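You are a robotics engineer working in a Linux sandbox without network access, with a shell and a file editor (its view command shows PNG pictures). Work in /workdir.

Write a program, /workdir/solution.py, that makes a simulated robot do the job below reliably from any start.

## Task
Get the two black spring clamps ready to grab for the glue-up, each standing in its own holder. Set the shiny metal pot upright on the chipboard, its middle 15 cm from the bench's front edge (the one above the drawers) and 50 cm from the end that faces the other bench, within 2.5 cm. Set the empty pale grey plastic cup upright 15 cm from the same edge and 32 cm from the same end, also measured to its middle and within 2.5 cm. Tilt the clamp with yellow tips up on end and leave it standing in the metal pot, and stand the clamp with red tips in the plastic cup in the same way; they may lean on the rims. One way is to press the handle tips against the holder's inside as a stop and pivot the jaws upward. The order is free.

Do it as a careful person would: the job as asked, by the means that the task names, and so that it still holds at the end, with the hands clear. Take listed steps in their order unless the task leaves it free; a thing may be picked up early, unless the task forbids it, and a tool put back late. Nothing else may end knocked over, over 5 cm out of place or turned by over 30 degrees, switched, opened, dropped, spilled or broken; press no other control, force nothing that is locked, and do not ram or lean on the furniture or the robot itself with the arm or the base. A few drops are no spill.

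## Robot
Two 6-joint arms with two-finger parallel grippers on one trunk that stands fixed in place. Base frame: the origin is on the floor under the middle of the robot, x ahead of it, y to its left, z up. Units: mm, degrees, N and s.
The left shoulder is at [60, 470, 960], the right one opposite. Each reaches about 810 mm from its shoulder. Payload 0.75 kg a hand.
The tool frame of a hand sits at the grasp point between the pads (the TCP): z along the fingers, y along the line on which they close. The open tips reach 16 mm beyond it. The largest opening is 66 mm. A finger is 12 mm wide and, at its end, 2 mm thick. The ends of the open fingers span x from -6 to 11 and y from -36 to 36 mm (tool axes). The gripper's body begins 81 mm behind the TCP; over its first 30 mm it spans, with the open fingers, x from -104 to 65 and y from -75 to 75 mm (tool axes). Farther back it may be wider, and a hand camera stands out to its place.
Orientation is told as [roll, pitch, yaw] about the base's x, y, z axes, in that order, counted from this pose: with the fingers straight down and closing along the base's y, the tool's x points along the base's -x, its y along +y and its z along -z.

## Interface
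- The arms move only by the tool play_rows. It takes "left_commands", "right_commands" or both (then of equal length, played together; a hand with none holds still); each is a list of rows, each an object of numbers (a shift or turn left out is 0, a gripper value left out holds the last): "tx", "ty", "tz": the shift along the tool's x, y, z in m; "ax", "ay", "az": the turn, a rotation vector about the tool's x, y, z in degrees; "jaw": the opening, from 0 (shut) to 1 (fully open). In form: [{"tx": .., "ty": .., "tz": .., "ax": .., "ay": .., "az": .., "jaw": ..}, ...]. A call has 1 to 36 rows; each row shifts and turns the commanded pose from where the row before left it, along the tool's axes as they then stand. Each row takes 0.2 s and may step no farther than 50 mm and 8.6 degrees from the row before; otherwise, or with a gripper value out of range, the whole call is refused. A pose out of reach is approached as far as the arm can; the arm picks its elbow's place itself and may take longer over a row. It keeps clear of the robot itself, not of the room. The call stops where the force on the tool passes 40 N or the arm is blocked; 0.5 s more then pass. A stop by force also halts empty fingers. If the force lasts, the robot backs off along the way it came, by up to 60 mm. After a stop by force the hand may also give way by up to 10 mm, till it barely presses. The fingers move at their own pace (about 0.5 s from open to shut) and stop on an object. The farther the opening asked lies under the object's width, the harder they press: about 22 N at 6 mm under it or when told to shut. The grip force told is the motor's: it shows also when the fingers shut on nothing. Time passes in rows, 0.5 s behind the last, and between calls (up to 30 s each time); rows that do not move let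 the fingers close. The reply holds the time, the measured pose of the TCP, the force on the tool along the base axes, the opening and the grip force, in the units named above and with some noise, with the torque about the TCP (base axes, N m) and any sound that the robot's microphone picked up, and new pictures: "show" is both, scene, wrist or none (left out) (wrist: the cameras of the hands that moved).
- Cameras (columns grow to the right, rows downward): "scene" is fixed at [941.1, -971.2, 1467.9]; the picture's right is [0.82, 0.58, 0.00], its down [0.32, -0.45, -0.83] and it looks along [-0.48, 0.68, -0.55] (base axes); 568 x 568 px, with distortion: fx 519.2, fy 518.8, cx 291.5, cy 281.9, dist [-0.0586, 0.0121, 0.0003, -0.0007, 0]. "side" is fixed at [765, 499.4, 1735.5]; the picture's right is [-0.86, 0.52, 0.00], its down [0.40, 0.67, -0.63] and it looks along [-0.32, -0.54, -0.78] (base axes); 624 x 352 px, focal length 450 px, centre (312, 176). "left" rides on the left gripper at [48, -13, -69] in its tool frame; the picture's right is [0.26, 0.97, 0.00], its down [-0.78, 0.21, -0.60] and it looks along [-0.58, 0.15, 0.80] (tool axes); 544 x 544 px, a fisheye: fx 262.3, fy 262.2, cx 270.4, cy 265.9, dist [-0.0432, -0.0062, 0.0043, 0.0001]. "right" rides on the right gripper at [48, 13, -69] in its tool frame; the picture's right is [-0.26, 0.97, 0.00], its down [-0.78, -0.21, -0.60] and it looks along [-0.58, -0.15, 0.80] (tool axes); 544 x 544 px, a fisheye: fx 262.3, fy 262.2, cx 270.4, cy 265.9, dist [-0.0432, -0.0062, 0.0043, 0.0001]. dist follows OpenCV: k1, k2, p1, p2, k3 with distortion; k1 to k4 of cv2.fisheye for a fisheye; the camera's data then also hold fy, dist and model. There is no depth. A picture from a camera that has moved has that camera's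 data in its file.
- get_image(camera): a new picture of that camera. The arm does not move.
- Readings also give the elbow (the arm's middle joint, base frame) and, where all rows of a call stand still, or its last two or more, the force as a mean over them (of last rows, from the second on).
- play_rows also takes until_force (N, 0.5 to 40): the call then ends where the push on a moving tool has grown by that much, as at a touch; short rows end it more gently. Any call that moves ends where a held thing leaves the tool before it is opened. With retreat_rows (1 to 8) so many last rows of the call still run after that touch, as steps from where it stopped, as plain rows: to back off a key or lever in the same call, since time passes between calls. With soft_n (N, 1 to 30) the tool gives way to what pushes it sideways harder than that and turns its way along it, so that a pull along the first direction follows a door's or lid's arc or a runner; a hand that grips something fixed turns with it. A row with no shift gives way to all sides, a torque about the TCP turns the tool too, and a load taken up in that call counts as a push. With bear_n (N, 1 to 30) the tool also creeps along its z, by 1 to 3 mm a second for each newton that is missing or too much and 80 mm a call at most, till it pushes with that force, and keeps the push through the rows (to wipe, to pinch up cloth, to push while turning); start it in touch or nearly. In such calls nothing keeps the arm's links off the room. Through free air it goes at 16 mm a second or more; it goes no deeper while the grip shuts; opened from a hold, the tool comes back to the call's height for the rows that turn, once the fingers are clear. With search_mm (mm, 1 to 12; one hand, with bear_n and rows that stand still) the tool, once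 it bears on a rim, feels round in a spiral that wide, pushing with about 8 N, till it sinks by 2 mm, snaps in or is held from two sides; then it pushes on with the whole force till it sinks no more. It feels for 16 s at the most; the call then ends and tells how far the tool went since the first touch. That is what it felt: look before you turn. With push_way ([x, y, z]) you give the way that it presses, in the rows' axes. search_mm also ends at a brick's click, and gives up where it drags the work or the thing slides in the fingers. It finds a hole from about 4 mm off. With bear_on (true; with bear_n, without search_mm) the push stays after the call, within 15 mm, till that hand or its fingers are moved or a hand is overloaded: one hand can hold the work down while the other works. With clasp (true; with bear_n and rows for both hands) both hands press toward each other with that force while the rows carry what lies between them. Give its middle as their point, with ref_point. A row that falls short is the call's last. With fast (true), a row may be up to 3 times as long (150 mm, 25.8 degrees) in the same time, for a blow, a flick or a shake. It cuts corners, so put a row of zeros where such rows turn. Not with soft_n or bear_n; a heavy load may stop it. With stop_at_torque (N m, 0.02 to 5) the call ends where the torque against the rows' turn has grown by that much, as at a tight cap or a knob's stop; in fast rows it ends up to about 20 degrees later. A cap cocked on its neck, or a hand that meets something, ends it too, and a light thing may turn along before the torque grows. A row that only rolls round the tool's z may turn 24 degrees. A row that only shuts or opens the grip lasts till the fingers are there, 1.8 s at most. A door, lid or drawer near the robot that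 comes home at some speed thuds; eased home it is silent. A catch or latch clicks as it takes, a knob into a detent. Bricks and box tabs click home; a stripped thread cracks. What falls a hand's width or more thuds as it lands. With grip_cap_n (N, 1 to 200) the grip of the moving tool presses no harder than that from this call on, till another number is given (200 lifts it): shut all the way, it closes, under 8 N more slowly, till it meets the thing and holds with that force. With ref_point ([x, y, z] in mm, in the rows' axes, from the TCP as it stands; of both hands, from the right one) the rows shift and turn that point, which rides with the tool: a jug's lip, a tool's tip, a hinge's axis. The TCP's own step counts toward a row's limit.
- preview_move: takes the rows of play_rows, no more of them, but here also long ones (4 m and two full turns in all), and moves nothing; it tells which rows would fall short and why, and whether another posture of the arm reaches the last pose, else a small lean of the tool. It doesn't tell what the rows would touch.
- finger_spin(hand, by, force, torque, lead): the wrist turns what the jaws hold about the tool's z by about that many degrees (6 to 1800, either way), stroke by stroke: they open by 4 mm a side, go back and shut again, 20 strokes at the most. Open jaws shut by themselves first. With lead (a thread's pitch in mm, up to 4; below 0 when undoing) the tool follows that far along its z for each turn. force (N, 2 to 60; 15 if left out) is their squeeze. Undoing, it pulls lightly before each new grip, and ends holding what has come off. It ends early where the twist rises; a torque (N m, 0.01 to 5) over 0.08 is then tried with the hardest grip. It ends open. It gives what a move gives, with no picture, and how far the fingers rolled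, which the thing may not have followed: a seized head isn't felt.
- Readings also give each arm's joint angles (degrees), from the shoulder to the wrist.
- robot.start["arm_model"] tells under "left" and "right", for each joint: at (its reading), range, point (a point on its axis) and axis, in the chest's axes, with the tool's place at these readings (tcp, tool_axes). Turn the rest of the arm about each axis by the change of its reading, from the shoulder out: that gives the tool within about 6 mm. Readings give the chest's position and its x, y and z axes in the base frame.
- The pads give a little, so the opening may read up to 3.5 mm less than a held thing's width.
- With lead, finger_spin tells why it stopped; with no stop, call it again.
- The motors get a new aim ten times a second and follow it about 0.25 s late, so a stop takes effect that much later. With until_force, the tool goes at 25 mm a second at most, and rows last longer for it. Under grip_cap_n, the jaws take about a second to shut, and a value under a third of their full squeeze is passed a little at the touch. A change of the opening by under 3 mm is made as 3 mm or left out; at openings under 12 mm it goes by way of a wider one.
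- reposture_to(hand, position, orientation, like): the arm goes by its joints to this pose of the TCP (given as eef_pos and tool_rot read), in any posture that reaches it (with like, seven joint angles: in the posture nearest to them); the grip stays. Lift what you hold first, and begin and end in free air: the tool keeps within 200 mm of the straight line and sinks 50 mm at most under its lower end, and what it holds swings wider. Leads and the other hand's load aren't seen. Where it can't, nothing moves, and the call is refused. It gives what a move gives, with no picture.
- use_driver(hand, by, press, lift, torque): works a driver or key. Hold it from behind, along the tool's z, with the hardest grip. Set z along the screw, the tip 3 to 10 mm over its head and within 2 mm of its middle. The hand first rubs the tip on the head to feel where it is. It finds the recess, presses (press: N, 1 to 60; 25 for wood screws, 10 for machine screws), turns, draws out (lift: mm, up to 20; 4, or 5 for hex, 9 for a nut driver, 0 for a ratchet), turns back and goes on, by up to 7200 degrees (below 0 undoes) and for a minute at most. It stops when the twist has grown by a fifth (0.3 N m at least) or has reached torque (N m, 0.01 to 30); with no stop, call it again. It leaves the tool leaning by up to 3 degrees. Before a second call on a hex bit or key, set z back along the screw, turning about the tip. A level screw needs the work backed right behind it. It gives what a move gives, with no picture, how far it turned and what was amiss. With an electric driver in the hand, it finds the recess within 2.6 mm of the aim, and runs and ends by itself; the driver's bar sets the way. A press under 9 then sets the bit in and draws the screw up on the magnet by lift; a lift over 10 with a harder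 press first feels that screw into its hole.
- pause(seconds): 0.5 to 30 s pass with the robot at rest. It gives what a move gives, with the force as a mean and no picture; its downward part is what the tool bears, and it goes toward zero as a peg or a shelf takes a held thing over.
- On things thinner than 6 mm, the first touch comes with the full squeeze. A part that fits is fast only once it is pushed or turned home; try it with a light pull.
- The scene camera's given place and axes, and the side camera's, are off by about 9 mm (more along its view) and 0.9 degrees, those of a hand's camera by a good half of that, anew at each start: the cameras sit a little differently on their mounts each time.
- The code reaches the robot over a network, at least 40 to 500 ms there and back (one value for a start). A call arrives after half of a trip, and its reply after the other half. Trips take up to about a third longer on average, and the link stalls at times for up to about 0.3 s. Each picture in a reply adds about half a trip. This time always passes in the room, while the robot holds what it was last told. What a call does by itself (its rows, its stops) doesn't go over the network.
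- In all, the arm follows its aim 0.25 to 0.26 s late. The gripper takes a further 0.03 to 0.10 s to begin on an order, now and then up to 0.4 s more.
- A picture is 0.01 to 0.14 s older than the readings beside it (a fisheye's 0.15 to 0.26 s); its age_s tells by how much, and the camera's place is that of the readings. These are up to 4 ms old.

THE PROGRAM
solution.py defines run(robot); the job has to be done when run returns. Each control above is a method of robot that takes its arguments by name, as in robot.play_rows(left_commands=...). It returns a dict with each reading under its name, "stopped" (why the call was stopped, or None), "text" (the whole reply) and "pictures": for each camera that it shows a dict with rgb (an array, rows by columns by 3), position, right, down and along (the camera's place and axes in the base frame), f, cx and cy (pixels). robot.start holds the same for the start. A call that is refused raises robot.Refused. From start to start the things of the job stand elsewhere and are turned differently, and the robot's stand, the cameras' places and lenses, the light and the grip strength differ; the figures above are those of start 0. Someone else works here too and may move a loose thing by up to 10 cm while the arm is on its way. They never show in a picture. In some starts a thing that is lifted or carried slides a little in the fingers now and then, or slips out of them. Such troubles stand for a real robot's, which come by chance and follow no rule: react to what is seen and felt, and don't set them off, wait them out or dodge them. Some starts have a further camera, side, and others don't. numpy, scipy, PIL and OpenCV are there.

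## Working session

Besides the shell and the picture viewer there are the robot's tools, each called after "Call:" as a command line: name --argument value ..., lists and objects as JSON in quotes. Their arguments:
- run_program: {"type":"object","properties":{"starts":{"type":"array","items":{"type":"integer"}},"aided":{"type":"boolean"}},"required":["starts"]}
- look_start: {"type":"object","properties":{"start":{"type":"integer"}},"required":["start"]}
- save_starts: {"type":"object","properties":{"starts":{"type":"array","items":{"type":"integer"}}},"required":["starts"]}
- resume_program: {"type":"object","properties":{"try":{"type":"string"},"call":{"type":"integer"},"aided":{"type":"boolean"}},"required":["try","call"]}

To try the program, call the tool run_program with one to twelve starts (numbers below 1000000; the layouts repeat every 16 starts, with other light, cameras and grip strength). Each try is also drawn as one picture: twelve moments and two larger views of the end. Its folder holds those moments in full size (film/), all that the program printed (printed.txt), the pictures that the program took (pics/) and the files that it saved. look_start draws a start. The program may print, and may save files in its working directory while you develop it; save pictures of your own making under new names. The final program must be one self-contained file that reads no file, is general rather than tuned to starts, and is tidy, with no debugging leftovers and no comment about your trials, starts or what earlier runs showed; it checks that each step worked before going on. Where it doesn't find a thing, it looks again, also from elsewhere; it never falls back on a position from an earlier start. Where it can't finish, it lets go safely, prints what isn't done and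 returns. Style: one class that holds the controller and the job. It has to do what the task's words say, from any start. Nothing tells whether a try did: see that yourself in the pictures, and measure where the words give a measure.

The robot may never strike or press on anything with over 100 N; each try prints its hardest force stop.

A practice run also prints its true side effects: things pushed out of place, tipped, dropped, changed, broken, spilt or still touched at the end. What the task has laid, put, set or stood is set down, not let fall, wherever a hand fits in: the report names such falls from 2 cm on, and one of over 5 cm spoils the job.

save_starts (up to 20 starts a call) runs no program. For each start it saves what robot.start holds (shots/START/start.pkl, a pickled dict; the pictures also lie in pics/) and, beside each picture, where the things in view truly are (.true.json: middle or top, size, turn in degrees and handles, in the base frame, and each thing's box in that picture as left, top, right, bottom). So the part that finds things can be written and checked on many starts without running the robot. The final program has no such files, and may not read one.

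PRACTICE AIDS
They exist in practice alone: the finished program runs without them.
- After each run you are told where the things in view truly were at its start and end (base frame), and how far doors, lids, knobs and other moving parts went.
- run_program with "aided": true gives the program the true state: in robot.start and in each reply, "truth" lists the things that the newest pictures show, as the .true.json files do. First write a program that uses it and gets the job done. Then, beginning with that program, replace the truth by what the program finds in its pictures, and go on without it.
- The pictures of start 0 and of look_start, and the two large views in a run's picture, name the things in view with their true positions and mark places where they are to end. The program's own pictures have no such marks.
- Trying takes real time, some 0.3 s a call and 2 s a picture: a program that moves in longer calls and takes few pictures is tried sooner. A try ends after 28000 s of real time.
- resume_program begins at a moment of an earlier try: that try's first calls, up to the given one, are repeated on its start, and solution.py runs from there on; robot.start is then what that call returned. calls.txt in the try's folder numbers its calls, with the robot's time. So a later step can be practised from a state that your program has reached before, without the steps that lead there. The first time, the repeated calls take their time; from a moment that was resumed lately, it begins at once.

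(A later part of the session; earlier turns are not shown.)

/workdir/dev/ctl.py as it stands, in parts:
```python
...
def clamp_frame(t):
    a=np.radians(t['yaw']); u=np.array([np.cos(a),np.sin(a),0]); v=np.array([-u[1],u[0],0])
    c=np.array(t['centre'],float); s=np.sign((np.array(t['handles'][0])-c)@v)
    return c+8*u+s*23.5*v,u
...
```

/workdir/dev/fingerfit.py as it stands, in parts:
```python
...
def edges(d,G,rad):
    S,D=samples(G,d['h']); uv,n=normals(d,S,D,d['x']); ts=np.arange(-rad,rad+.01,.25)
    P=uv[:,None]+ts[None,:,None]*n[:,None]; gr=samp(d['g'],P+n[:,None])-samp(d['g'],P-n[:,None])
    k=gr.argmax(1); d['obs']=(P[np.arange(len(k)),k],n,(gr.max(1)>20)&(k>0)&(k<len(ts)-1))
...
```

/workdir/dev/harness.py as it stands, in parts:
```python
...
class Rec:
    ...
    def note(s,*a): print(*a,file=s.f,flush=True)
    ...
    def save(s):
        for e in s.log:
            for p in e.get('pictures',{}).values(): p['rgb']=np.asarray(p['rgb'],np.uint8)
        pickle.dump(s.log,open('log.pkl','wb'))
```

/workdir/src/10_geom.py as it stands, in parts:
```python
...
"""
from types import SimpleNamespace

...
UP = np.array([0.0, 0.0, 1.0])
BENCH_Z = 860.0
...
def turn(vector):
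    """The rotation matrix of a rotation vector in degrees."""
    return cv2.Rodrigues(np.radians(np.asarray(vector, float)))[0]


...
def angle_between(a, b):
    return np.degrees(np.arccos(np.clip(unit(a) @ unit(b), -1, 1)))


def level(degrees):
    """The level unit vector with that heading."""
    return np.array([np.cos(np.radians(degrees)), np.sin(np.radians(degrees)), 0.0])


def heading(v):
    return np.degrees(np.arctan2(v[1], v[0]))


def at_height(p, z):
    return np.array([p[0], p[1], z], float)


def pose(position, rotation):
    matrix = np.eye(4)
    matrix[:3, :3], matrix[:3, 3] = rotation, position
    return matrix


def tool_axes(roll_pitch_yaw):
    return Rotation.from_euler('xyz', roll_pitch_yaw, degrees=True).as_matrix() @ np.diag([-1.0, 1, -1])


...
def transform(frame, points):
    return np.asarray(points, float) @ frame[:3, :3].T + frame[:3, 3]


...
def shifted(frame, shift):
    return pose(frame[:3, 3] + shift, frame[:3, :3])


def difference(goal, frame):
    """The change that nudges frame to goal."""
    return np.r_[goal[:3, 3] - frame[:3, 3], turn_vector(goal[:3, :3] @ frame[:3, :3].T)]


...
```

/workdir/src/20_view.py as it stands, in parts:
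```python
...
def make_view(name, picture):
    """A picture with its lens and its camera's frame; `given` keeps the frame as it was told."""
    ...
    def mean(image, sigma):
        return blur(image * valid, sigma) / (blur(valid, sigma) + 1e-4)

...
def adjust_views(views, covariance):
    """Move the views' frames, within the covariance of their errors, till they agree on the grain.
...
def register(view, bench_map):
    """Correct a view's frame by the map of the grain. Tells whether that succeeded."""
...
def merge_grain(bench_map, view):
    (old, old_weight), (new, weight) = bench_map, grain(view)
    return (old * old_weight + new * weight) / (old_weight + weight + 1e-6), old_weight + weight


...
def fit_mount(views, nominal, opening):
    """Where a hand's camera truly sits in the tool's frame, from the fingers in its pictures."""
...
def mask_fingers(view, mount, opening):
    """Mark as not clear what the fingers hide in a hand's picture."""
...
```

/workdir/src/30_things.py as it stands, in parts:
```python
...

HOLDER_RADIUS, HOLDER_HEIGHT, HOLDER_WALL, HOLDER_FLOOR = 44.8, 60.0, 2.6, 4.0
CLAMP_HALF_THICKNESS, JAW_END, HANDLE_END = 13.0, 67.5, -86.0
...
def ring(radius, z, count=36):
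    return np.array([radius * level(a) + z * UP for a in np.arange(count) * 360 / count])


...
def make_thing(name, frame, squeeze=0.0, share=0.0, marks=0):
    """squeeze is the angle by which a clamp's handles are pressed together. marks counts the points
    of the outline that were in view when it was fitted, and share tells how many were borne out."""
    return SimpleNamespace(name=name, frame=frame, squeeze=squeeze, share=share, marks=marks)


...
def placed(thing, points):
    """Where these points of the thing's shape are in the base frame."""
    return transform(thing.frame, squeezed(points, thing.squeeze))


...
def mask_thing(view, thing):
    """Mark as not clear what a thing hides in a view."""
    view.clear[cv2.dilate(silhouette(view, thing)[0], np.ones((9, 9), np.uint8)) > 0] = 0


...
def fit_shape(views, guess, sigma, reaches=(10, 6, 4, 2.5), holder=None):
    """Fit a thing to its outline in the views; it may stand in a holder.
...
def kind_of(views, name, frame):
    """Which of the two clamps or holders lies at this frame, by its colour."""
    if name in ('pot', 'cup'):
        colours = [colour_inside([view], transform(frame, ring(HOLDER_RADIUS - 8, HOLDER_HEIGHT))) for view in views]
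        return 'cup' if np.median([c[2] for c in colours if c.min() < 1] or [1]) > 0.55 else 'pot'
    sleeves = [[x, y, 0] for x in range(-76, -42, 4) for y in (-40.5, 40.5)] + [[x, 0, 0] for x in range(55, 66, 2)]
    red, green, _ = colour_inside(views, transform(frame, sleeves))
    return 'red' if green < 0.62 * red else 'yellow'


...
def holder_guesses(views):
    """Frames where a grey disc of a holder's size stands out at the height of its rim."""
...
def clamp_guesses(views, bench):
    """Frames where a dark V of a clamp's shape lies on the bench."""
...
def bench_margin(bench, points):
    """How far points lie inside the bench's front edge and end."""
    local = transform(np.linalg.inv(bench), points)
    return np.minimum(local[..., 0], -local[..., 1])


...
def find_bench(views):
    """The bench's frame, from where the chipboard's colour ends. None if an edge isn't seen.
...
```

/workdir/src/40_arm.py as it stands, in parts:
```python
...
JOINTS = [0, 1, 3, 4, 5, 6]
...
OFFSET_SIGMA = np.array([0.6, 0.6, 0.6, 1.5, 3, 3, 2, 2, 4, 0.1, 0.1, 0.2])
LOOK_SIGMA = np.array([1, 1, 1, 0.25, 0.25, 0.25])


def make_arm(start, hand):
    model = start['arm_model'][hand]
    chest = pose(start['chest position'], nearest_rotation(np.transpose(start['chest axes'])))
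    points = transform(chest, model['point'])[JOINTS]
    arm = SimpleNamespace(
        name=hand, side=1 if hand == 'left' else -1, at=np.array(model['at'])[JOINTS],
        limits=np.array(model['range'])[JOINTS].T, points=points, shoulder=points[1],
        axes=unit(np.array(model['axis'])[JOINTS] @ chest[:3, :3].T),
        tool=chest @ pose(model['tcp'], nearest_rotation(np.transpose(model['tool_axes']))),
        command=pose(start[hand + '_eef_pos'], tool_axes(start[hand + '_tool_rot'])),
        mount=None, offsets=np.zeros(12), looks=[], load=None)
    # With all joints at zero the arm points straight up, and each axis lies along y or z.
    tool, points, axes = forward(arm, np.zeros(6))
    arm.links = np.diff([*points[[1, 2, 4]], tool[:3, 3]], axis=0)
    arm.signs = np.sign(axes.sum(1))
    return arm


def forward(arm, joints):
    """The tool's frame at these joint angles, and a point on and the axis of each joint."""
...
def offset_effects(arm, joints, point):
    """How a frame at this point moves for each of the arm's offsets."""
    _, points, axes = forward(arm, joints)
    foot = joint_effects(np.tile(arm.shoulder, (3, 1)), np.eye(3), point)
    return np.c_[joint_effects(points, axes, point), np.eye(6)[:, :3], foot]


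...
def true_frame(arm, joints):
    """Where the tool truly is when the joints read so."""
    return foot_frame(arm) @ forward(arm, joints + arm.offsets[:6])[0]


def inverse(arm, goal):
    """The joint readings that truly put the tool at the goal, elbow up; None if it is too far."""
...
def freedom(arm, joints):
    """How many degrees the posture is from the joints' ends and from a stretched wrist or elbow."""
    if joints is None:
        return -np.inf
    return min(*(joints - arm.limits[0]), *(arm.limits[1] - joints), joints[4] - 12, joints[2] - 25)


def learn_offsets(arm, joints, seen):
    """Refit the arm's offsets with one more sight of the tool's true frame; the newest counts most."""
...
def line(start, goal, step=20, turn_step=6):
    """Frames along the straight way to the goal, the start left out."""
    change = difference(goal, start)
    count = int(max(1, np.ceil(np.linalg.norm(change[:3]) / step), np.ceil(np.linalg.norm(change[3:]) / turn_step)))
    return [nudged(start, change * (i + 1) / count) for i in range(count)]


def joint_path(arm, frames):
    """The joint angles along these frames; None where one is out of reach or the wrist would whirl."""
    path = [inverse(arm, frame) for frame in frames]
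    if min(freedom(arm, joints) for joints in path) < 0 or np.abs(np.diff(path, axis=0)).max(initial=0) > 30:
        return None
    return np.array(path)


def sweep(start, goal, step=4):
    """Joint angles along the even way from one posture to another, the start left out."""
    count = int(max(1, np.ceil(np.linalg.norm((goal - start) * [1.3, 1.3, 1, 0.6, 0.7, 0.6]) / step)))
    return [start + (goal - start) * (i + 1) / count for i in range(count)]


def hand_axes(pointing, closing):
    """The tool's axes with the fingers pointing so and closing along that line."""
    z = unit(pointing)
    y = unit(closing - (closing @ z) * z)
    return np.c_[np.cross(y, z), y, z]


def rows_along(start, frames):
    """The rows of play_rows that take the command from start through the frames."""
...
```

View /tmp/a.png

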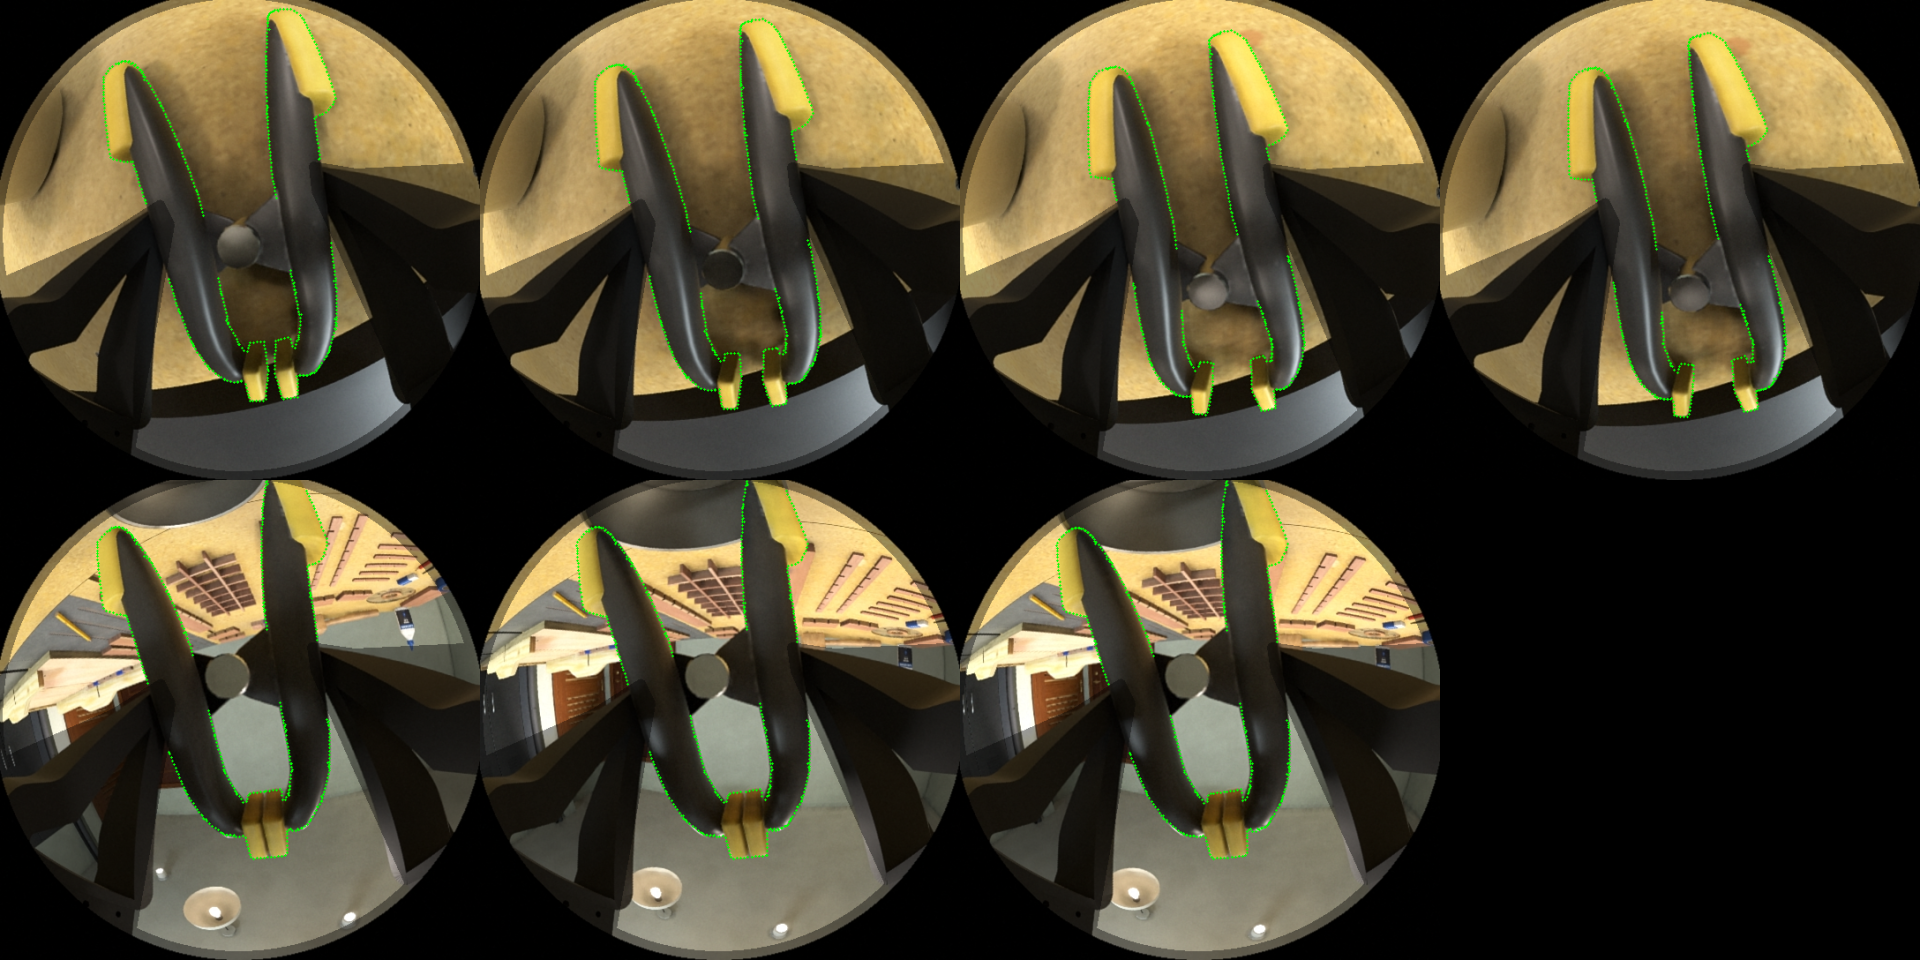

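```bash
cd /workdir && cat > src/50_plan.py <<'E'


# ---------------------------------------------------------------------------------- planning
# Whatever may be in the way is a set of upright posts: x, y, radius and the height of the top.

CLEAR_STRIP = 310.0
CLAMP_SPINE = np.array([[x, side * np.interp(x, [-80, -40, 0, 35, 62], [39, 32, 20, 19, 4]), 0]
                        for x in np.linspace(-78, 60, 10) for side in (-1, 1)])
PAD = np.array([4.0, 0, 9])


def hand_hull():
    """Points on the open hand in the tool's frame, without the last 12 mm of the fingers."""
    sections = (((-3, 12), (33, 39), 5), ((-6, 17), (33, 46), -15), ((-8, 24), (43, 63), -35), ((-12, 28), (48, 75), -58))
    fingers = [[x, side * y, z] for xs, ys, z in sections for x in xs for y in ys for side in (-1, 1)]
    camera = [[x, y, -55] for x in (33, 63) for y in (-28, 0, 28)]
    body = [[x, y, z] for x in np.linspace(-104, 65, 6) for y in np.linspace(-75, 75, 9) for z in (-81, -111)]
    return np.vstack([fingers, camera, body, ring(50, -160, 8), ring(45, -200, 8)])


HAND = hand_hull()


def hull_of(thing):
    """Points on a thing, in the base frame."""
    if thing.name in HOLDERS:
        return placed(thing, np.vstack([ring(HOLDER_RADIUS, z, 16) for z in (0, HOLDER_HEIGHT)]))
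    return placed(thing, np.vstack([CLAMP_SPINE * [1.1, 1.18, 0] + z * CLAMP_HALF_THICKNESS * UP for z in (-1, 1)]))


def posts_of(thing):
    if thing.name in HOLDERS:
        x, y, z = thing.frame[:3, 3]
        return [[x, y, HOLDER_RADIUS, z + HOLDER_HEIGHT]]
    return [[x, y, 11, z + CLAMP_HALF_THICKNESS] for x, y, z in placed(thing, CLAMP_SPINE)]


def clearance(points, posts):
    points = np.reshape(points, (-1, 1, 3))
    gap = np.hypot(points[..., 0] - posts[:, 0], points[..., 1] - posts[:, 1]) - posts[:, 2]
    rise = points[..., 2] - posts[:, 3]
    return np.where((gap > 0) & (rise > 0), np.hypot(gap, rise), np.maximum(gap, rise)).min()


def room(arm, frames, posts):
    """The least margin, in mm or degrees, that the hand and its joints have at these frames."""
    least = 15.0
    for frame in frames:
        least = min(least, freedom(arm, inverse(arm, frame)), clearance(transform(frame, HAND), posts))
        if least < 0:
            break
    return least


def route(arm, joints, goal, hull, posts, margin, straight=False):
    """Joint angles to the goal: up as far as needed, across and down. None if there is no such way.

    A straight way keeps a load level."""
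    start = true_frame(arm, joints)
    lifts = (0, 15, 30, 45, 65, 90, 120, 160)
    for first, last in sorted(product(lifts, lifts), key=lambda pair: max(pair) + 1.5 * pair[0] + pair[1]):
        a, b = shifted(start, first * UP), shifted(goal, last * UP)
        if min(clearance(transform(frame, hull), posts) for frame in (a, b)) < margin:
            continue
        up, down = joint_path(arm, line(start, a)) if first else [joints], joint_path(arm, [b, *line(b, goal)])
        if up is None or down is None:
            continue
        across = joint_path(arm, [a, *line(a, b, 15, 4)]) if straight else sweep(up[-1], down[0])
        if across is not None and all(clearance(transform(true_frame(arm, q), hull), posts) >= margin for q in across):
            return [*up, *across, *down]
    return None


def make_grasp(point, pointing, closing, slide=0.0, cost=0.0):
    """A grasp in a thing's frame. The fingers come down `slide` mm farther along its x."""
    axes = hand_axes(pointing, closing)
    return SimpleNamespace(frame=pose(point - axes @ PAD, axes), slide=slide, cost=cost)


def stations(frame, grasp):
    """The tool's frames on the way to a grasp: high above, close above, down beside it, and on it."""
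    entry = frame @ shifted(grasp.frame, [grasp.slide, 0, 0])
    return shifted(entry, 70 * UP), shifted(entry, 34 * UP), entry, frame @ grasp.frame


def wall_grasps():
    """A holder is too wide for the hand, so the fingers pinch its wall."""
    return [make_grasp((HOLDER_RADIUS - HOLDER_WALL / 2) * level(place) + (HOLDER_HEIGHT - 16) * UP,
                       turn(lean * level(place)) @ -UP, side * level(place), cost=abs(lean) / 15)
            for place, side, lean in product(range(0, 360, 30), (-1, 1), (-20, 0, 20))]


def squeezing_grasps():
    """A clamp's handles only fit into a holder when pressed together, so it is gripped as far
    behind the pivot as the fingers open. They lean, so as to point down still when it is on end."""
    return [make_grasp(np.array([-27.0, 0, 0]), turn([0, lean, 0]) @ -UP, np.array([0, -1.0, 0]), 29, abs(lean - 29) / 3)
            for lean in (21, 25, 29, 33)]


def plain_grasps():
    """Grasps that serve to shift a lying clamp."""
    return [make_grasp(np.array([x, 0, 0]), turn([0, lean, 0]) @ -UP, np.array([0, side, 0]), cost=(abs(lean) + x) / 10)
            for x, side, lean in product((0.0, 15.0, 30.0), (-1.0, 1.0), (-20, 0, 20))]


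def standing_frame(holder, facing, lift=0.0):
    """The frame of a clamp that stands jaws up in a holder, with its top side facing that heading."""
    face = level(facing)
    return pose(holder.frame[:3, 3] + (HOLDER_FLOOR - HANDLE_END + lift) * UP, np.c_[UP, np.cross(face, UP), face])


def stands_in(clamp, holder):
    foot = transform(clamp.frame, [HANDLE_END, 0, 0]) - holder.frame[:3, 3]
    return angle_between(clamp.frame[:3, 0], UP) < 25 and np.hypot(*foot[:2]) < 20 and foot[2] < 20
E
python - <<'E'
p='/workdir/src/10_geom.py'; s=open(p).read()
s=s.replace("from types import","from itertools import product\nfrom types import")
open(p,'w').write(s)
p='/workdir/src/30_things.py'; s=open(p).read()
s=s.replace("HOLDER_RADIUS, HOLDER_HEIGHT, HOLDER_WALL,","HOLDERS, CLAMPS = ('pot', 'cup'), ('yellow', 'red')\nHOLDER_RADIUS, HOLDER_HEIGHT, HOLDER_WALL,",1).replace("if name in ('pot', 'cup'):","if name in HOLDERS:")
open(p,'w').write(s)
p='/workdir/src/40_arm.py'; s=open(p).read()
s=s.replace("mount=None, offsets=np.zeros(12), looks=[], load=None)","aim=np.array(start[hand + '_joint angles'], float)[JOINTS],\n        mount=None, offsets=np.zeros(12), looks=[], load=None, parked=False)")
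s=s.replace("LOOK_SIGMA = np.array([1, 1, 1, 0.25, 0.25, 0.25])\n","""LOOK_SIGMA = np.array([1, 1, 1, 0.25, 0.25, 0.25])
# A joint only moves when its aim leads it by enough to overcome its friction.
LEAST_LEAD, MOST_LEAD = np.array([0.1, 0.7, 0.25, 0.2, 0.2, 0.2]), np.array([0.8, 2, 1.3, 1.5, 1.2, 1.3])
""")
open(p,'w').write(s)
E
cat > src/60_job.py <<'E'


# ----------------------------------------------------------------------------------- the job

HOLDER_OF = dict(zip(CLAMPS, HOLDERS))
TITLES = {'pot': 'the metal pot', 'cup': 'the plastic cup',
          'yellow': 'the clamp with yellow tips', 'red': 'the clamp with red tips'}
FROM_FRONT, FROM_END = 150.0, {'pot': 500.0, 'cup': 320.0}
# How far a fit may move a thing: three shifts, three turns and the squeeze.
UPRIGHT = [15, 15, 0.1, 0.01, 0.01, 0.01, 0.01]
LYING = [15, 15, 1.5, 2, 2, 10, 0.01]
FREE = [6, 6, 6, 6, 6, 6, 8]
# Places to look from: ahead of and inward from the shoulder, the hand's lean and its turn.
LOOKOUTS = (((290, 330, 12, 0), (330, 170, 22, -20), (300, 20, 25, -30)),
            ((340, 280, 15, -50), (380, 60, 25, 15), (230, 160, 0, -70)))
PARKING = (280, 0, 20, -30)
STILL = {'tx': 0.0}


class Setback(Exception):
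    """A step didn't go as planned; the job carries on from what is seen next."""


class Job:
    def __init__(self, robot):
        self.robot, self.state = robot, robot.start
        self.arms = {hand: make_arm(robot.start, hand) for hand in ('left', 'right')}
        self.fixed = {name: make_view(name, picture) for name, picture in robot.start['pictures'].items()
                      if name not in self.arms}
        self.map, self.bench, self.things = None, None, {}

    # ------------------------------------------------------------------------------- readings

    def joints(self, arm):
        return np.array(self.state[arm.name + '_joint angles'], float)[JOINTS]

    def reading(self, arm):
        return pose(self.state[arm.name + '_eef_pos'], tool_axes(self.state[arm.name + '_tool_rot']))

    def tool(self, arm):
        """The tool's true frame, as well as it is known."""
        return true_frame(arm, self.joints(arm))

    def opening(self, arm):
        return self.state[arm.name + '_grip_width']

    def carried(self, arm):
        """The hand's load, with its frame in the base frame."""
        return make_thing(arm.load.name, self.tool(arm) @ arm.load.frame, arm.load.squeeze)

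    # --------------------------------------------------------------------------------- moving

    def play(self, arm, rows, **options):
        for first in range(0, len(rows), 36):
            self.state = self.robot.play_rows(**{arm.name + '_commands': rows[first:first + 36]}, **options)
            if self.state['stopped'] or 'out of reach' in self.state['text']:
                arm.command, arm.aim = self.reading(arm), self.joints(arm)
                raise Setback(f"the {arm.name} arm stopped short: {self.state['stopped'] or 'out of reach'}")

    def follow(self, arm, path):
        """Take the arm through these joint angles."""
        joints, frames = self.joints(arm), []
        lead = np.clip(arm.aim - joints, -MOST_LEAD, MOST_LEAD)
        for target in path:
            way = np.sign(target - joints) * (np.abs(target - joints) > 0.1)
            lead = np.where(way == 0, lead, way * np.maximum(way * lead, LEAST_LEAD))
            joints, arm.aim = target, target + lead
            frames.append(forward(arm, arm.aim)[0])
        rows = rows_along(arm.command, frames)
        arm.command, arm.parked = frames[-1], False
        self.play(arm, rows)

    def move(self, arm, goal, step=8):
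        """Move straight to a true frame."""
        path = joint_path(arm, line(self.tool(arm), goal, step, 3))
        if path is None:
            raise Setback(f'the {arm.name} arm cannot reach that far')
        self.follow(arm, path)

    def settle(self, arm, goal, tolerance=1.5):
        """Move to a true frame and take up what the soft joints leave of the way."""
        for _ in range(6):
            miss = difference(goal, self.tool(arm))
            if np.linalg.norm(miss[:3]) < tolerance and np.linalg.norm(miss[3:]) < tolerance:
                break
            self.move(arm, goal)

    def way(self, arm, joints, goal, load):
        """A route for the hand, empty or with a load (a thing in the tool's frame)."""
        if load is None:
            return route(arm, joints, goal, HAND, self.posts(arm), 24)
        return route(arm, joints, goal, np.vstack([HAND, hull_of(load)]), self.posts(arm, load.name), 12,
                     straight=load.name in HOLDERS)

    def travel(self, arm, goal):
        """Go to a true frame round whatever is in the way, with the other arm parked."""
        for other in self.arms.values():
            if other is not arm and other.mount is not None:
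                self.park(other)
        self.go(arm, goal)

    def go(self, arm, goal):
        path = self.way(arm, self.joints(arm), goal, arm.load)
        if path is None:
            raise Setback(f'the {arm.name} arm finds no free way')
        self.follow(arm, path)

    def park(self, arm):
        if not arm.parked:
            self.go(arm, self.lookout(arm, *PARKING))
            arm.parked = True

    @staticmethod
    def lookout(arm, ahead, inward, lean, yaw):
        return pose(at_height(arm.shoulder + [ahead, -arm.side * inward, 0], BENCH_Z + 205),
                    tool_axes([0, lean, -arm.side * yaw]))

    def set_jaws(self, arm, jaw, **options):
        self.play(arm, [{'jaw': jaw}] * 3, **options)

    def posts(self, arm, *left_out):
        """What this arm has to keep clear of."""
        far = 1e5
        posts = [[0, 0, far, BENCH_Z]]
        if self.bench is not None:
            posts.append([*transform(self.bench, [CLEAR_STRIP + far, 0, 0])[:2], far, BENCH_Z + 35])
        for each in self.arms.values():
            posts.append([*each.shoulder[:2], 70, BENCH_Z + 200])
            if each is not arm:
                posts.append([*self.lookout(each, *PARKING)[:2, 3], 120, far])
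        for name, thing in self.things.items():
            if name not in left_out:
                posts += posts_of(thing)
        return np.array(posts)

    # -------------------------------------------------------------------------------- looking

    def take_picture(self, arm):
        self.play(arm, [STILL], show='wrist')
        view = make_view(arm.name, self.state['pictures'][arm.name])
        view.joints, view.opening = self.joints(arm), self.opening(arm)
        view.nominal_mount = np.linalg.inv(self.reading(arm)) @ view.given
        return view

    def look(self, arm):
        """A new view from a hand, placed by the grain; it also corrects the arm's offsets."""
        view = self.take_picture(arm)
        mask_fingers(view, arm.mount, view.opening)
        view.frame = self.tool(arm) @ arm.mount
        if arm.load is None and register(view, self.map):
            learn_offsets(arm, view.joints, view.frame @ np.linalg.inv(arm.mount))
            self.map = merge_grain(self.map, view)
        return view

    def look_fixed(self):
        """New views from the cameras that don't move."""
        views = []
        for name, old in self.fixed.items():
            views.append(make_view(name, self.robot.get_image(camera=name)['pictures'][name]))
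            views[-1].frame = old.frame
        return views

    def survey(self):
        """Look over the bench from both hands: calibrates them, maps the grain and finds the edges."""
        views = []
        for arm in self.arms.values():
            for place in LOOKOUTS[0]:
                self.go(arm, self.lookout(arm, *place))
                views.append(self.take_picture(arm))
        for arm in self.arms.values():
            own = [view for view in views if view.name == arm.name]
            arm.mount = fit_mount(own, own[-1].nominal_mount, self.opening(arm))
            for view in own:
                mask_fingers(view, arm.mount, view.opening)
                view.frame = view.given = forward(arm, view.joints)[0] @ arm.mount
        views += self.look_fixed()
        adjust_views(views, self.survey_covariance(views))
        self.map = (np.zeros(MAP_SIZE, np.float32),) * 2
        for view in views:
            self.map = merge_grain(self.map, view)
            if view.name in self.arms:
                arm = self.arms[view.name]
                learn_offsets(arm, view.joints, view.frame @ np.linalg.inv(arm.mount))
            else:
                self.fixed[view.name] = view
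        self.bench = find_bench(views)
        self.search(TITLES, views)

    def survey_covariance(self, views):
        """How the errors of the views' frames hang together: those of one hand share its offsets."""
        covariance = np.zeros((len(views), 6, len(views), 6))
        for i, a in enumerate(views):
            if a.name not in self.arms:
                covariance[i, :, i] = np.diag([7, 7, 7, 0.6, 0.6, 0.6]) ** 2
                continue
            covariance[i, :, i] = np.diag(LOOK_SIGMA ** 2)
            for j, b in enumerate(views):
                if b.name == a.name:
                    effects = [offset_effects(self.arms[a.name], v.joints, v.frame[:3, 3]) * OFFSET_SIGMA for v in (a, b)]
                    covariance[i, :, j] += effects[0] @ effects[1].T
        return covariance.reshape(6 * len(views), -1)

    def search(self, names, views):
        """Look for these things anywhere in the views, and note those that are found."""
        close = [view for view in views if view.fisheye]
        guesses = [('cup', guess) for guess in holder_guesses(views)] if set(names) & set(HOLDERS) else []
        guesses += [('red', guess) for guess in clamp_guesses(views, self.bench)] if set(names) & set(CLAMPS) else []
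        fits = [fit_shape(close, make_thing(kind_of(close, kind, guess), guess), UPRIGHT if kind in HOLDERS else LYING)
                for kind, guess in guesses]
        for thing in sorted(fits, key=lambda thing: thing.share):
            if thing.name in names and thing.share > 0.5:
                self.things[thing.name] = thing

    def confirm(self, name, views):
        """Fit a thing anew near where it was last seen. Tells whether it is there."""
        old = self.things[name]
        if name in HOLDERS:
            thing = fit_shape(views, make_thing(name, pose(at_height(old.frame[:3, 3], BENCH_Z), np.eye(3))), UPRIGHT,
                              (16, 10, 6, 4, 2.5))
        elif angle_between(old.frame[:3, 0], UP) < 45:
            thing = fit_shape(views, old, FREE, (16, 10, 6, 4, 2.5), self.things.get(HOLDER_OF[name]))
        else:
            thing = fit_shape(views, make_thing(name, old.frame), LYING, (16, 10, 6, 4, 2.5))
        self.robot.note('   confirm', name, thing.frame[:3, 3].round(1), difference(thing.frame, old.frame).round(1), round(thing.squeeze, 1), round(thing.share, 2), thing.marks, getattr(views[0], 'stat', ''))  # DEV
        if thing.share > 0.45:
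            self.things[name] = thing
        return thing.share > 0.45

    def locate(self, arm, name):
        """Look for a thing from where the hand is. Gives how far it is from where it was thought."""
        views, before = [self.look(arm)], self.things[name]
        if not self.confirm(name, views):
            del self.things[name]
            self.search([name], views)
            raise Setback(f'{TITLES[name]} is not where it was')
        return np.abs(hull_of(self.things[name]).mean(0) - hull_of(before).mean(0)).max()

    def scan(self, round_):
        """Go over the bench in search of the things that are missing."""
        for arm in self.arms.values():
            views = []
            for place in LOOKOUTS[round_ % 2]:
                self.travel(arm, self.lookout(arm, *place))
                views.append(self.look(arm))
            self.search([name for name in TITLES if name not in self.things], views)
            if len(self.things) == len(TITLES):
                return

    def check_load(self, arm):
        """See how the clamp lies in the fingers. Gives the view, with the clamp masked."""
        view = self.look(arm)
        clamp = fit_shape([view], self.carried(arm), FREE, (24, 16, 10, 6, 4, 2.5))
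        self.robot.note('   load', difference(clamp.frame, self.carried(arm).frame).round(1), transform(np.linalg.inv(clamp.frame) @ self.tool(arm), PAD).round(1), round(clamp.squeeze, 1), round(clamp.share, 2), clamp.marks, self.state[arm.name + '_finger_force'])  # DEV
        if clamp.share < 0.4 or self.opening(arm) < 30:
            raise Setback(f'{TITLES[clamp.name]} is not properly in the hand')
        arm.load = make_thing(clamp.name, np.linalg.inv(self.tool(arm)) @ clamp.frame, clamp.squeeze)
        mask_thing(view, clamp)
        return view

    # ------------------------------------------------------------------------------- choosing

    def goal(self, holder):
        return transform(self.bench, [FROM_FRONT, -FROM_END[holder], 0])

    def is_placed(self, holder, tolerance):
        return holder in self.things and np.linalg.norm(self.things[holder].frame[:3, 3] - self.goal(holder)) < tolerance

    def is_standing(self, clamp):
        names = clamp, HOLDER_OF[clamp]
        return all(name in self.things for name in names) and stands_in(*map(self.things.get, names))

    def choose(self, thing, grasps, goals):
        """The arm, grasp and goal that leave the most room, or None."""
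        options = []
        for arm in self.arms.values():
            posts = self.posts(arm, thing.name)
            for grasp in grasps:
                first = room(arm, stations(thing.frame, grasp), posts)
                if first < 3:
                    continue
                joints = inverse(arm, thing.frame @ grasp.frame)
                for goal in goals:
                    last = self.room_to_leave(arm, thing.name, goal, goal @ grasp.frame)
                    if last >= 3:
                        effort = np.abs(inverse(arm, goal @ grasp.frame) - joints).sum() / 60
                        options.append((first + last - grasp.cost - effort, arm, grasp, joints, goal))
        for _, arm, grasp, joints, goal in sorted(options, key=lambda option: -option[0])[:12]:
            load = make_thing(thing.name, np.linalg.inv(grasp.frame))
            if self.way(arm, joints, shifted(goal @ grasp.frame, self.drop(thing.name, goal) * UP), load) is not None:
                return arm, grasp, goal
        return None

    @staticmethod
    def drop(name, goal):
        """From how high a thing is lowered to its goal."""
        return HOLDER_HEIGHT + 10 if name in CLAMPS and goal[2, 0] > 0.7 else 0

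    def room_to_leave(self, arm, name, goal, tool):
        into = [HOLDER_OF[name]] if self.drop(name, goal) else []
        return room(arm, [tool, shifted(tool, 75 * UP)], self.posts(arm, name, *into))

    def resting_places(self, clamp):
        """Free places to lay a clamp down, near to it, from which a hand can squeeze it."""
        reserved = [[*self.goal(holder)[:2], HOLDER_RADIUS, BENCH_Z + HOLDER_HEIGHT] for holder in HOLDERS]
        arm = self.arms['right' if HOLDER_OF[clamp.name] == 'pot' else 'left']
        posts = np.vstack([self.posts(arm, clamp.name), reserved])
        frames = [self.bench @ pose([depth, -along, CLAMP_HALF_THICKNESS], turn(yaw * UP))
                  for depth, along, yaw in product((100, 140, 180), range(90, 1000, 30), range(0, 360, 30))]
        places = []
        for frame in sorted(frames, key=lambda frame: np.linalg.norm(frame[:3, 3] - clamp.frame[:3, 3])):
            hull = hull_of(make_thing(clamp.name, frame))
            if bench_margin(self.bench, hull).min() > 20 and clearance(hull, posts[1:]) > 20 and \
                    room(arm, stations(frame, squeezing_grasps()[2]), posts) > 10:
                places.append(frame)
            if len(places) == 24:
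                break
        return places

    # ------------------------------------------------------------------------------- handling

    def pick(self, arm, name, grasp):
        """Close in on a thing, looking again at each stage, and grip it."""
        self.travel(arm, stations(self.things[name].frame, grasp)[0])
        if self.locate(arm, name) > 15:
            raise Setback(f'{TITLES[name]} has moved')
        self.move(arm, stations(self.things[name].frame, grasp)[1])
        self.locate(arm, name)
        for station in stations(self.things[name].frame, grasp)[1:3]:
            self.settle(arm, station)
        self.locate(arm, name)
        self.settle(arm, stations(self.things[name].frame, grasp)[3])
        self.set_jaws(arm, 0.0)
        thing = self.things[name]
        arm.load = make_thing(name, np.linalg.inv(self.tool(arm)) @ thing.frame, 16.0 if grasp.slide else 0.0)
        if name in CLAMPS:
            self.check_load(arm)

    def release(self, arm):
        self.things[arm.load.name], arm.load = self.carried(arm), None
        self.set_jaws(arm, 1.0)

    def set_down(self, arm, goal):
        """Carry the load to a frame on the bench, let go, and see where it has come to rest."""
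        name = arm.load.name
        self.travel(arm, shifted(goal @ np.linalg.inv(arm.load.frame), 15 * UP))
        if name in CLAMPS:
            self.check_load(arm)
        tool = goal @ np.linalg.inv(arm.load.frame)
        self.settle(arm, shifted(tool, 10 * UP), 2.5)
        self.move(arm, shifted(tool, -3 * UP), 3)
        self.release(arm)
        self.move(arm, shifted(self.tool(arm), 75 * UP))
        self.locate(arm, name)

    def place_holder(self, name):
        goals = [pose(self.goal(name), turn(yaw * UP)) for yaw in range(0, 360, 30)]
        plan = self.choose(self.things[name], wall_grasps(), goals)
        if plan is None:
            raise Setback(f'no way is found to carry {TITLES[name]}')
        arm, grasp, goal = plan
        self.pick(arm, name, grasp)
        self.set_down(arm, goal)

    def shift_clamp(self, name):
        plan = self.choose(self.things[name], plain_grasps(), self.resting_places(self.things[name]))
        if plan is None:
            raise Setback(f'no way is found to shift {TITLES[name]}')
        arm, grasp, goal = plan
        self.pick(arm, name, grasp)
        self.set_down(arm, goal)

    def stand_clamp(self, name):
        holder = HOLDER_OF[name]
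        goals = [standing_frame(self.things[holder], facing) for facing in range(0, 360, 15)]
        plan = self.choose(self.things[name], squeezing_grasps(), goals)
        if plan is None:
            return self.shift_clamp(name)
        arm, grasp, goal = plan
        self.pick(arm, name, grasp)
        self.travel(arm, shifted(goal, self.drop(name, goal) * UP) @ np.linalg.inv(arm.load.frame))
        self.insert(arm, holder, heading(goal[:3, 2]))
        self.release(arm)
        tool = self.tool(arm)
        self.move(arm, shifted(tool, 12 * UP - 10 * tool[:3, 2]), 3)
        self.move(arm, shifted(tool, 50 * UP - 80 * tool[:3, 2]), 6)
        self.things[name].squeeze = 8.0
        self.inspect(arm, name)

    def insert(self, arm, holder, facing):
        """Lower the squeezed handles into the holder till they stand on its floor."""
        def lower(lift, tolerance):
            goal = standing_frame(self.things[holder], facing, lift) @ np.linalg.inv(arm.load.frame)
            self.settle(arm, goal, tolerance)
            self.robot.note('   lower', lift, difference(self.tool(arm), goal).round(1))  # DEV
            return self.tool(arm)[2, 3] - goal[2, 3]

        for _ in range(2):
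            if not self.confirm(holder, [self.check_load(arm)]):
                del self.things[holder]
                raise Setback(f'{TITLES[holder]} is not where it was')
            lower(HOLDER_HEIGHT + 3, 1.5)
        for lift in (HOLDER_HEIGHT - 16, 25, 4):
            if lower(lift, 3) > 7:
                raise Setback('the handles have caught on the rim')
        self.move(arm, shifted(self.tool(arm), -9 * UP), 2)
        self.robot.note('   foot', transform(self.carried(arm).frame, [HANDLE_END, 0, 0]).round(1))  # DEV

    def inspect(self, arm, clamp):
        """See from where the hand is whether a clamp stands in its holder."""
        view = self.look(arm)
        for name in (clamp, HOLDER_OF[clamp]):
            if not self.confirm(name, [view]):
                del self.things[name]
                raise Setback(f'{TITLES[name]} is not where it was left')
            mask_thing(view, self.things[name])

    def recover(self, arm):
        """After a setback: set down what the hand holds and draw it clear."""
        if arm.load is not None:
            if arm.load.name in CLAMPS and self.opening(arm) > 30:
                self.move(arm, shifted(self.tool(arm), 30 * UP))
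                for goal in self.resting_places(self.carried(arm)):
                    tool = goal @ np.linalg.inv(arm.load.frame)
                    if self.room_to_leave(arm, arm.load.name, goal, tool) > 3:
                        return self.set_down(arm, goal)
            name = arm.load.name
            self.release(arm)
            del self.things[name]
        if self.tool(arm)[2, 3] < BENCH_Z + 110:
            self.move(arm, shifted(self.tool(arm), 60 * UP))

    # --------------------------------------------------------------------------- the whole job

    def next_step(self):
        """The step to take and the thing that it is about; None when all seems done."""
        waiting = [HOLDER_OF[clamp] for clamp in CLAMPS
                   if not self.is_standing(clamp) and not self.is_placed(HOLDER_OF[clamp], 12)]
        blockers = []
        for holder in waiting:
            hull = hull_of(make_thing(holder, pose(self.goal(holder), np.eye(3))))
            in_way = [name for name, thing in self.things.items()
                      if name != holder and clearance(hull, np.array(posts_of(thing))) < 8]
            if not in_way:
                return self.place_holder, holder
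            blockers += [name for name in in_way if name in CLAMPS]
        if blockers:
            return self.shift_clamp, blockers[0]
        for clamp in CLAMPS:
            if not self.is_standing(clamp):
                return self.stand_clamp, clamp
        return None

    def run(self):
        self.survey()
        for round_ in range(16):
            try:
                for arm in self.arms.values():
                    if round_ and trouble:
                        self.recover(arm)
                trouble = None
                if len(self.things) < len(TITLES):
                    self.scan(round_)
                    continue
                step = self.next_step()
                if step is None:
                    break
                print(step[0].__name__, step[1])  # DEV
                step[0](step[1])
            except Setback as setback:
                trouble = setback
                print(f'Setback: {setback}.')
        for arm in self.arms.values():
            self.park(arm)
E
cat > solution.py <<'E'
import sys; sys.path.insert(0,'/workdir/dev')
from lib import *
from harness import Rec
def run(robot):
    r=Rec(robot); j=Job(r); r.job=j
    try: j.run()
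    finally:
        r.save(); j.robot=None; j.fixed=None; j.state=None; pickle.dump(j.__dict__,open('job.pkl','wb'))
E
export OMP_NUM_THREADS=1 OPENBLAS_NUM_THREADS=1
cat > dev/plantest.py <<'E'
import sys; sys.path.insert(0,'/workdir/dev')
from lib import *
from cam import load
from ctl import clamp_frame
def world(i):
    s,T=load(i); j=Job(SimpleNamespace(start=s,note=lambda *a:None))
    bx,by=T['board']['top'][:2]; j.bench=pose([bx-145,by+555,860],np.eye(3))
    for n in HOLDERS: j.things[n]=make_thing(n,pose(at_height(T[n]['centre'],860),np.eye(3)))
    for n in CLAMPS:
        p,u=clamp_frame(T[n]); j.things[n]=make_thing(n,pose(at_height(p,873),turn(heading(u)*UP)))
    return j
class Done(Exception): pass
def dry(j):
    out=[]
    def pick(arm,name,grasp):
        arm.load=make_thing(name,np.linalg.inv(grasp.frame)); j.cur=(arm,grasp,inverse(arm,j.things[name].frame@grasp.frame))
        w=j.way(arm,inverse(arm,j.lookout(arm,*PARKING)),stations(j.things[name].frame,grasp)[0],None)
        if w is None: out.append('NOWAY')
        raise Done
    j.pick=pick; ch=j.choose
    def choose(*a): j.last=ch(*a); return j.last
    j.choose=choose
    for k in range(9):
        st=j.next_step()
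        if st is None: break
        try: st[0](st[1])
        except Done:
            arm,g,goal=j.last; n=st[1]; arm.load=None
            up=j.drop(n,goal)>0; q0=j.cur[2]; q1=inverse(arm,goal@g.frame)
            out.append(f"{'stand' if up else 'place' if n in HOLDERS else 'SHIFT'} {n} {arm.name[0]} l{angle_between(g.frame[:3,2],-UP):.0f}"+(f" f{heading(goal[:3,2]):.0f} q5 {q1[4]:.0f} d6 {q1[5]-q0[5]:.0f}" if up else ''))
            j.things[n]=make_thing(n,goal if n in CLAMPS else pose(goal[:3,3],np.eye(3)))
        except Setback as e: out.append('FAIL '+str(e)); break
    return out
if __name__=='__main__':
  for i in range(16):
    t=time.time(); print(i,' | '.join(dry(world(i))),round(time.time()-t,1))
E
python dev/plantest.py
```

```text
0 place pot r l0 | place cup l l20 | SHIFT yellow r l20 | stand yellow r l33 f-75 q5 70 d6 -73 | stand red l l33 f75 q5 63 d6 -66 1.0
1 place pot r l0 | place cup l l0 | stand yellow r l33 f-105 q5 33 d6 -27 | stand red l l33 f90 q5 46 d6 -39 1.5
2 place pot r l0 | place cup l l0 | stand yellow r l33 f-60 q5 76 d6 -94 | stand red l l33 f180 q5 55 d6 61 1.6
3 place pot r l0 | place cup l l0 | SHIFT yellow r l0 | stand yellow r l33 f-60 q5 71 d6 -85 | stand red l l33 f60 q5 70 d6 -96 1.7
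4 place pot r l0 | place cup l l0 | stand yellow r l33 f-90 q5 44 d6 -36 | stand red l l33 f105 q5 36 d6 -26 1.2
5 place pot r l0 | place cup l l0 | stand yellow r l33 f-90 q5 48 d6 -38 | stand red l l33 f165 q5 40 d6 43 1.4
6 place pot r l0 | place cup l l0 | SHIFT yellow r l0 | stand yellow r l29 f150 q5 82 d6 92 | stand red l l33 f90 q5 50 d6 -29 1.5
7 place cup l l0 | SHIFT yellow r l0 | place pot r l0 | stand yellow r l33 f165 q5 68 d6 86 | stand red l l33 f105 q5 31 d6 140 2.2
8 place pot r l0 | place cup l l0 | stand yellow r l33 f180 q5 46 d6 52 | stand red l l33 f165 q5 39 d6 10 1.5
9 place pot r l0 | place cup l l0 | stand yellow r l33 f150 q5 78 d6 89 | stand red l l33 f75 q5 58 d6 -76 1.5
10 place pot r l0 | place cup l l0 | stand yellow r l29 f-105 q5 34 d6 57 | stand red l l33 f60 q5 70 d6 -107 1.6
11 place pot r l0 | place cup l l0 | stand yellow r l33 f-90 q5 48 d6 -44 | stand red l l33 f-165 q5 70 d6 80 1.4
12 place pot r l0 | place cup l l20 | stand yellow r l33 f-75 q5 62 d6 -59 | SHIFT red l l0 | stand red l l33 f-165 q5 70 d6 96 1.4
13 place pot r l0 | place cup l l0 | stand yellow r l33 f-90 q5 44 d6 -28 | stand red l l33 f105 q5 36 d6 -32 1.6
14 place pot r l0 | place cup l l0 | stand yellow r l29 f-105 q5 28 d6 21 | stand red l l25 f60 q5 78 d6 -116 1.7
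15 place pot r l0 | place cup l l0 | stand yellow r l29 f-150 q5 29 d6 8 | stand red l l25 f-165 q5 74 d6 98 1.6
```

```bash
cd /workdir && export OMP_NUM_THREADS=1 OPENBLAS_NUM_THREADS=1 && sed -i 's/np.array(\[0, -1.0, 0\]), 29/np.array([0, 1.0, 0]), 29/' src/50_plan.py && python dev/plantest.py
```

```text
0 place pot r l0 | place cup l l20 | SHIFT yellow r l20 | stand yellow r l29 f-90 q5 57 d6 -54 | stand red l l29 f75 q5 64 d6 -68 1.1
1 place pot r l0 | place cup l l0 | stand yellow r l29 f-105 q5 35 d6 -25 | stand red l l29 f90 q5 48 d6 -38 1.6
2 place pot r l0 | place cup l l0 | SHIFT yellow r l0 | stand yellow r l29 f-60 q5 78 d6 -118 | stand red l l29 f180 q5 57 d6 63 1.9
3 place pot r l0 | place cup l l0 | stand yellow r l29 f-60 q5 73 d6 -123 | stand red l l29 f-165 q5 76 d6 143 1.6
4 place pot r l0 | place cup l l0 | stand yellow r l29 f-90 q5 45 d6 -35 | stand red l l29 f105 q5 39 d6 -23 1.2
5 place pot r l0 | place cup l l0 | stand yellow r l29 f-90 q5 50 d6 -36 | stand red l l29 f165 q5 43 d6 43 1.4
6 place pot r l0 | place cup l l0 | SHIFT yellow r l0 | stand yellow r l29 f-60 q5 83 d6 -139 | stand red l l29 f90 q5 51 d6 -28 1.4
7 place cup l l0 | SHIFT yellow r l0 | place pot r l0 | stand yellow r l29 f-60 q5 78 d6 -129 | stand red l l29 f165 q5 43 d6 8 2.1
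8 place pot r l0 | place cup l l0 | stand yellow r l29 f180 q5 48 d6 53 | stand red l l29 f165 q5 40 d6 11 1.5
9 place pot r l0 | place cup l l0 | stand yellow r l29 f-75 q5 68 d6 -156 | stand red l l25 f75 q5 61 d6 -81 1.6
10 place pot r l0 | place cup l l0 | SHIFT yellow r l0 | stand yellow r l29 f-150 q5 33 d6 23 | stand red l l21 f75 q5 64 d6 -118 1.9
11 place pot r l0 | place cup l l0 | stand yellow r l29 f-90 q5 50 d6 -42 | stand red l l29 f60 q5 77 d6 -152 1.6
12 place pot r l0 | place cup l l20 | stand yellow r l29 f-90 q5 50 d6 -61 | stand red l l29 f60 q5 77 d6 -124 1.1
13 place pot r l0 | place cup l l0 | stand yellow r l29 f-90 q5 45 d6 -27 | stand red l l29 f105 q5 39 d6 -30 1.7
14 place pot r l0 | place cup l l0 | stand yellow r l25 f-90 q5 45 d6 32 | SHIFT red l l0 | stand red l l25 f60 q5 78 d6 -130 2.2
15 place pot r l0 | place cup l l0 | stand yellow r l25 f-165 q5 45 d6 -7 | SHIFT red l l0 | stand red l l29 f60 q5 77 d6 -141 2.2
```

Call:
run_program --starts '[4,1]' --aided true

```text
start 4: the program ran to its end; ended at 229 s after 123 calls; force stops 0; side effects: none; picture: runs/013_start4/film.png
truly, at the start (base frame, mm): oil pot middle [433.0, -157.0, 890.0], turned -25.0 degrees; chipboard outfeed top [385.0, -105.0, 860.0], turned 90.0 degrees; mixing cup middle [504.0, 167.0, 890.0], turned 19.0 degrees; spring clamp middle [306.0, -285.0, 873.0], turned 164.0 degrees; spring clamp middle [370.0, 277.0, 872.0], turned -175.0 degrees; short lattice strip middle [572.0, 113.0, 862.0], turned 89.0 degrees; short lattice strip middle [613.0, 123.0, 862.0], turned 94.0 degrees; sanding block middle [630.0, 295.0, 875.0], turned -174.0 degrees; glue brush middle [665.0, 250.0, 865.0], turned 178.0 degrees; short lattice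 strip middle [654.0, 114.0, 862.0], turned 94.0 degrees; short lattice strip middle [626.0, -210.0, 867.0], turned 90.0 degrees; pencil middle [671.0, 215.0, 864.0], turned 174.0 degrees
truly, at the end (base frame, mm): oil pot middle [392.0, -45.0, 890.0], turned -24.0 degrees; chipboard outfeed top [385.0, -105.0, 860.0], turned 90.0 degrees; mixing cup middle [390.0, 128.0, 890.0], turned 12.0 degrees; spring clamp middle [371.0, -46.0, 940.0], turned -166.0 degrees; spring clamp middle [410.0, 137.0, 940.0], turned 69.0 degrees; pencil middle [616.0, -445.0, 864.0], turned 152.0 degrees; glue dish middle [660.0, 385.0, 879.0], turned 90.0 degrees; sanding block middle [630.0, 295.0, 875.0], turned -174.0 degrees; glue brush middle [665.0, 250.0, 865.0], turned 178.0 degrees; short lattice strip middle [626.0, -210.0, 867.0], turned 90.0 degrees
place_holder pot
place_holder cup
stand_clamp yellow
stand_clamp red

start 1: the program ran to its end; ended at 246 s after 130 calls; force stops 0; side effects: none; picture: runs/013_start1/film.png
truly, at the start (base frame, mm): oil pot middle [466.0, -272.0, 890.0], turned -27.0 degrees; chipboard outfeed top [385.0, -155.0, 860.0], turned 90.0 degrees; mixing cup middle [487.0, 316.0, 890.0], turned 23.0 degrees; spring clamp middle [295.0, -270.0, 873.0], turned -170.0 degrees; spring clamp middle [303.0, 278.0, 872.0], turned -164.0 degrees; short lattice strip middle [572.0, 63.0, 862.0], turned 89.0 degrees; short lattice strip middle [613.0, 73.0, 862.0], turned 94.0 degrees
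truly, at the end (base frame, mm): oil pot middle [390.0, -97.0, 890.0], turned 3.0 degrees; chipboard outfeed top [385.0, -155.0, 860.0], turned 90.0 degrees; mixing cup middle [390.0, 76.0, 890.0], turned -12.0 degrees; spring clamp middle [368.0, -97.0, 940.0], turned -134.0 degrees; spring clamp middle [412.0, 84.0, 940.0], turned 70.0 degrees; pencil middle [616.0, -495.0, 864.0], turned 152.0 degrees; glue dish middle [660.0, 335.0, 879.0], turned 90.0 degrees; short lattice strip middle [626.0, -260.0, 867.0], turned 90.0 degrees; sanding block middle [630.0, 245.0, 875.0], turned -174.0 degrees; short lattice strip middle [661.0, -260.0, 867.0], turned 90.0 degrees
place_holder pot
place_holder cup
Setback: the plastic cup is not where it was.
place_holder cup
stand_clamp yellow
stand_clamp red
```

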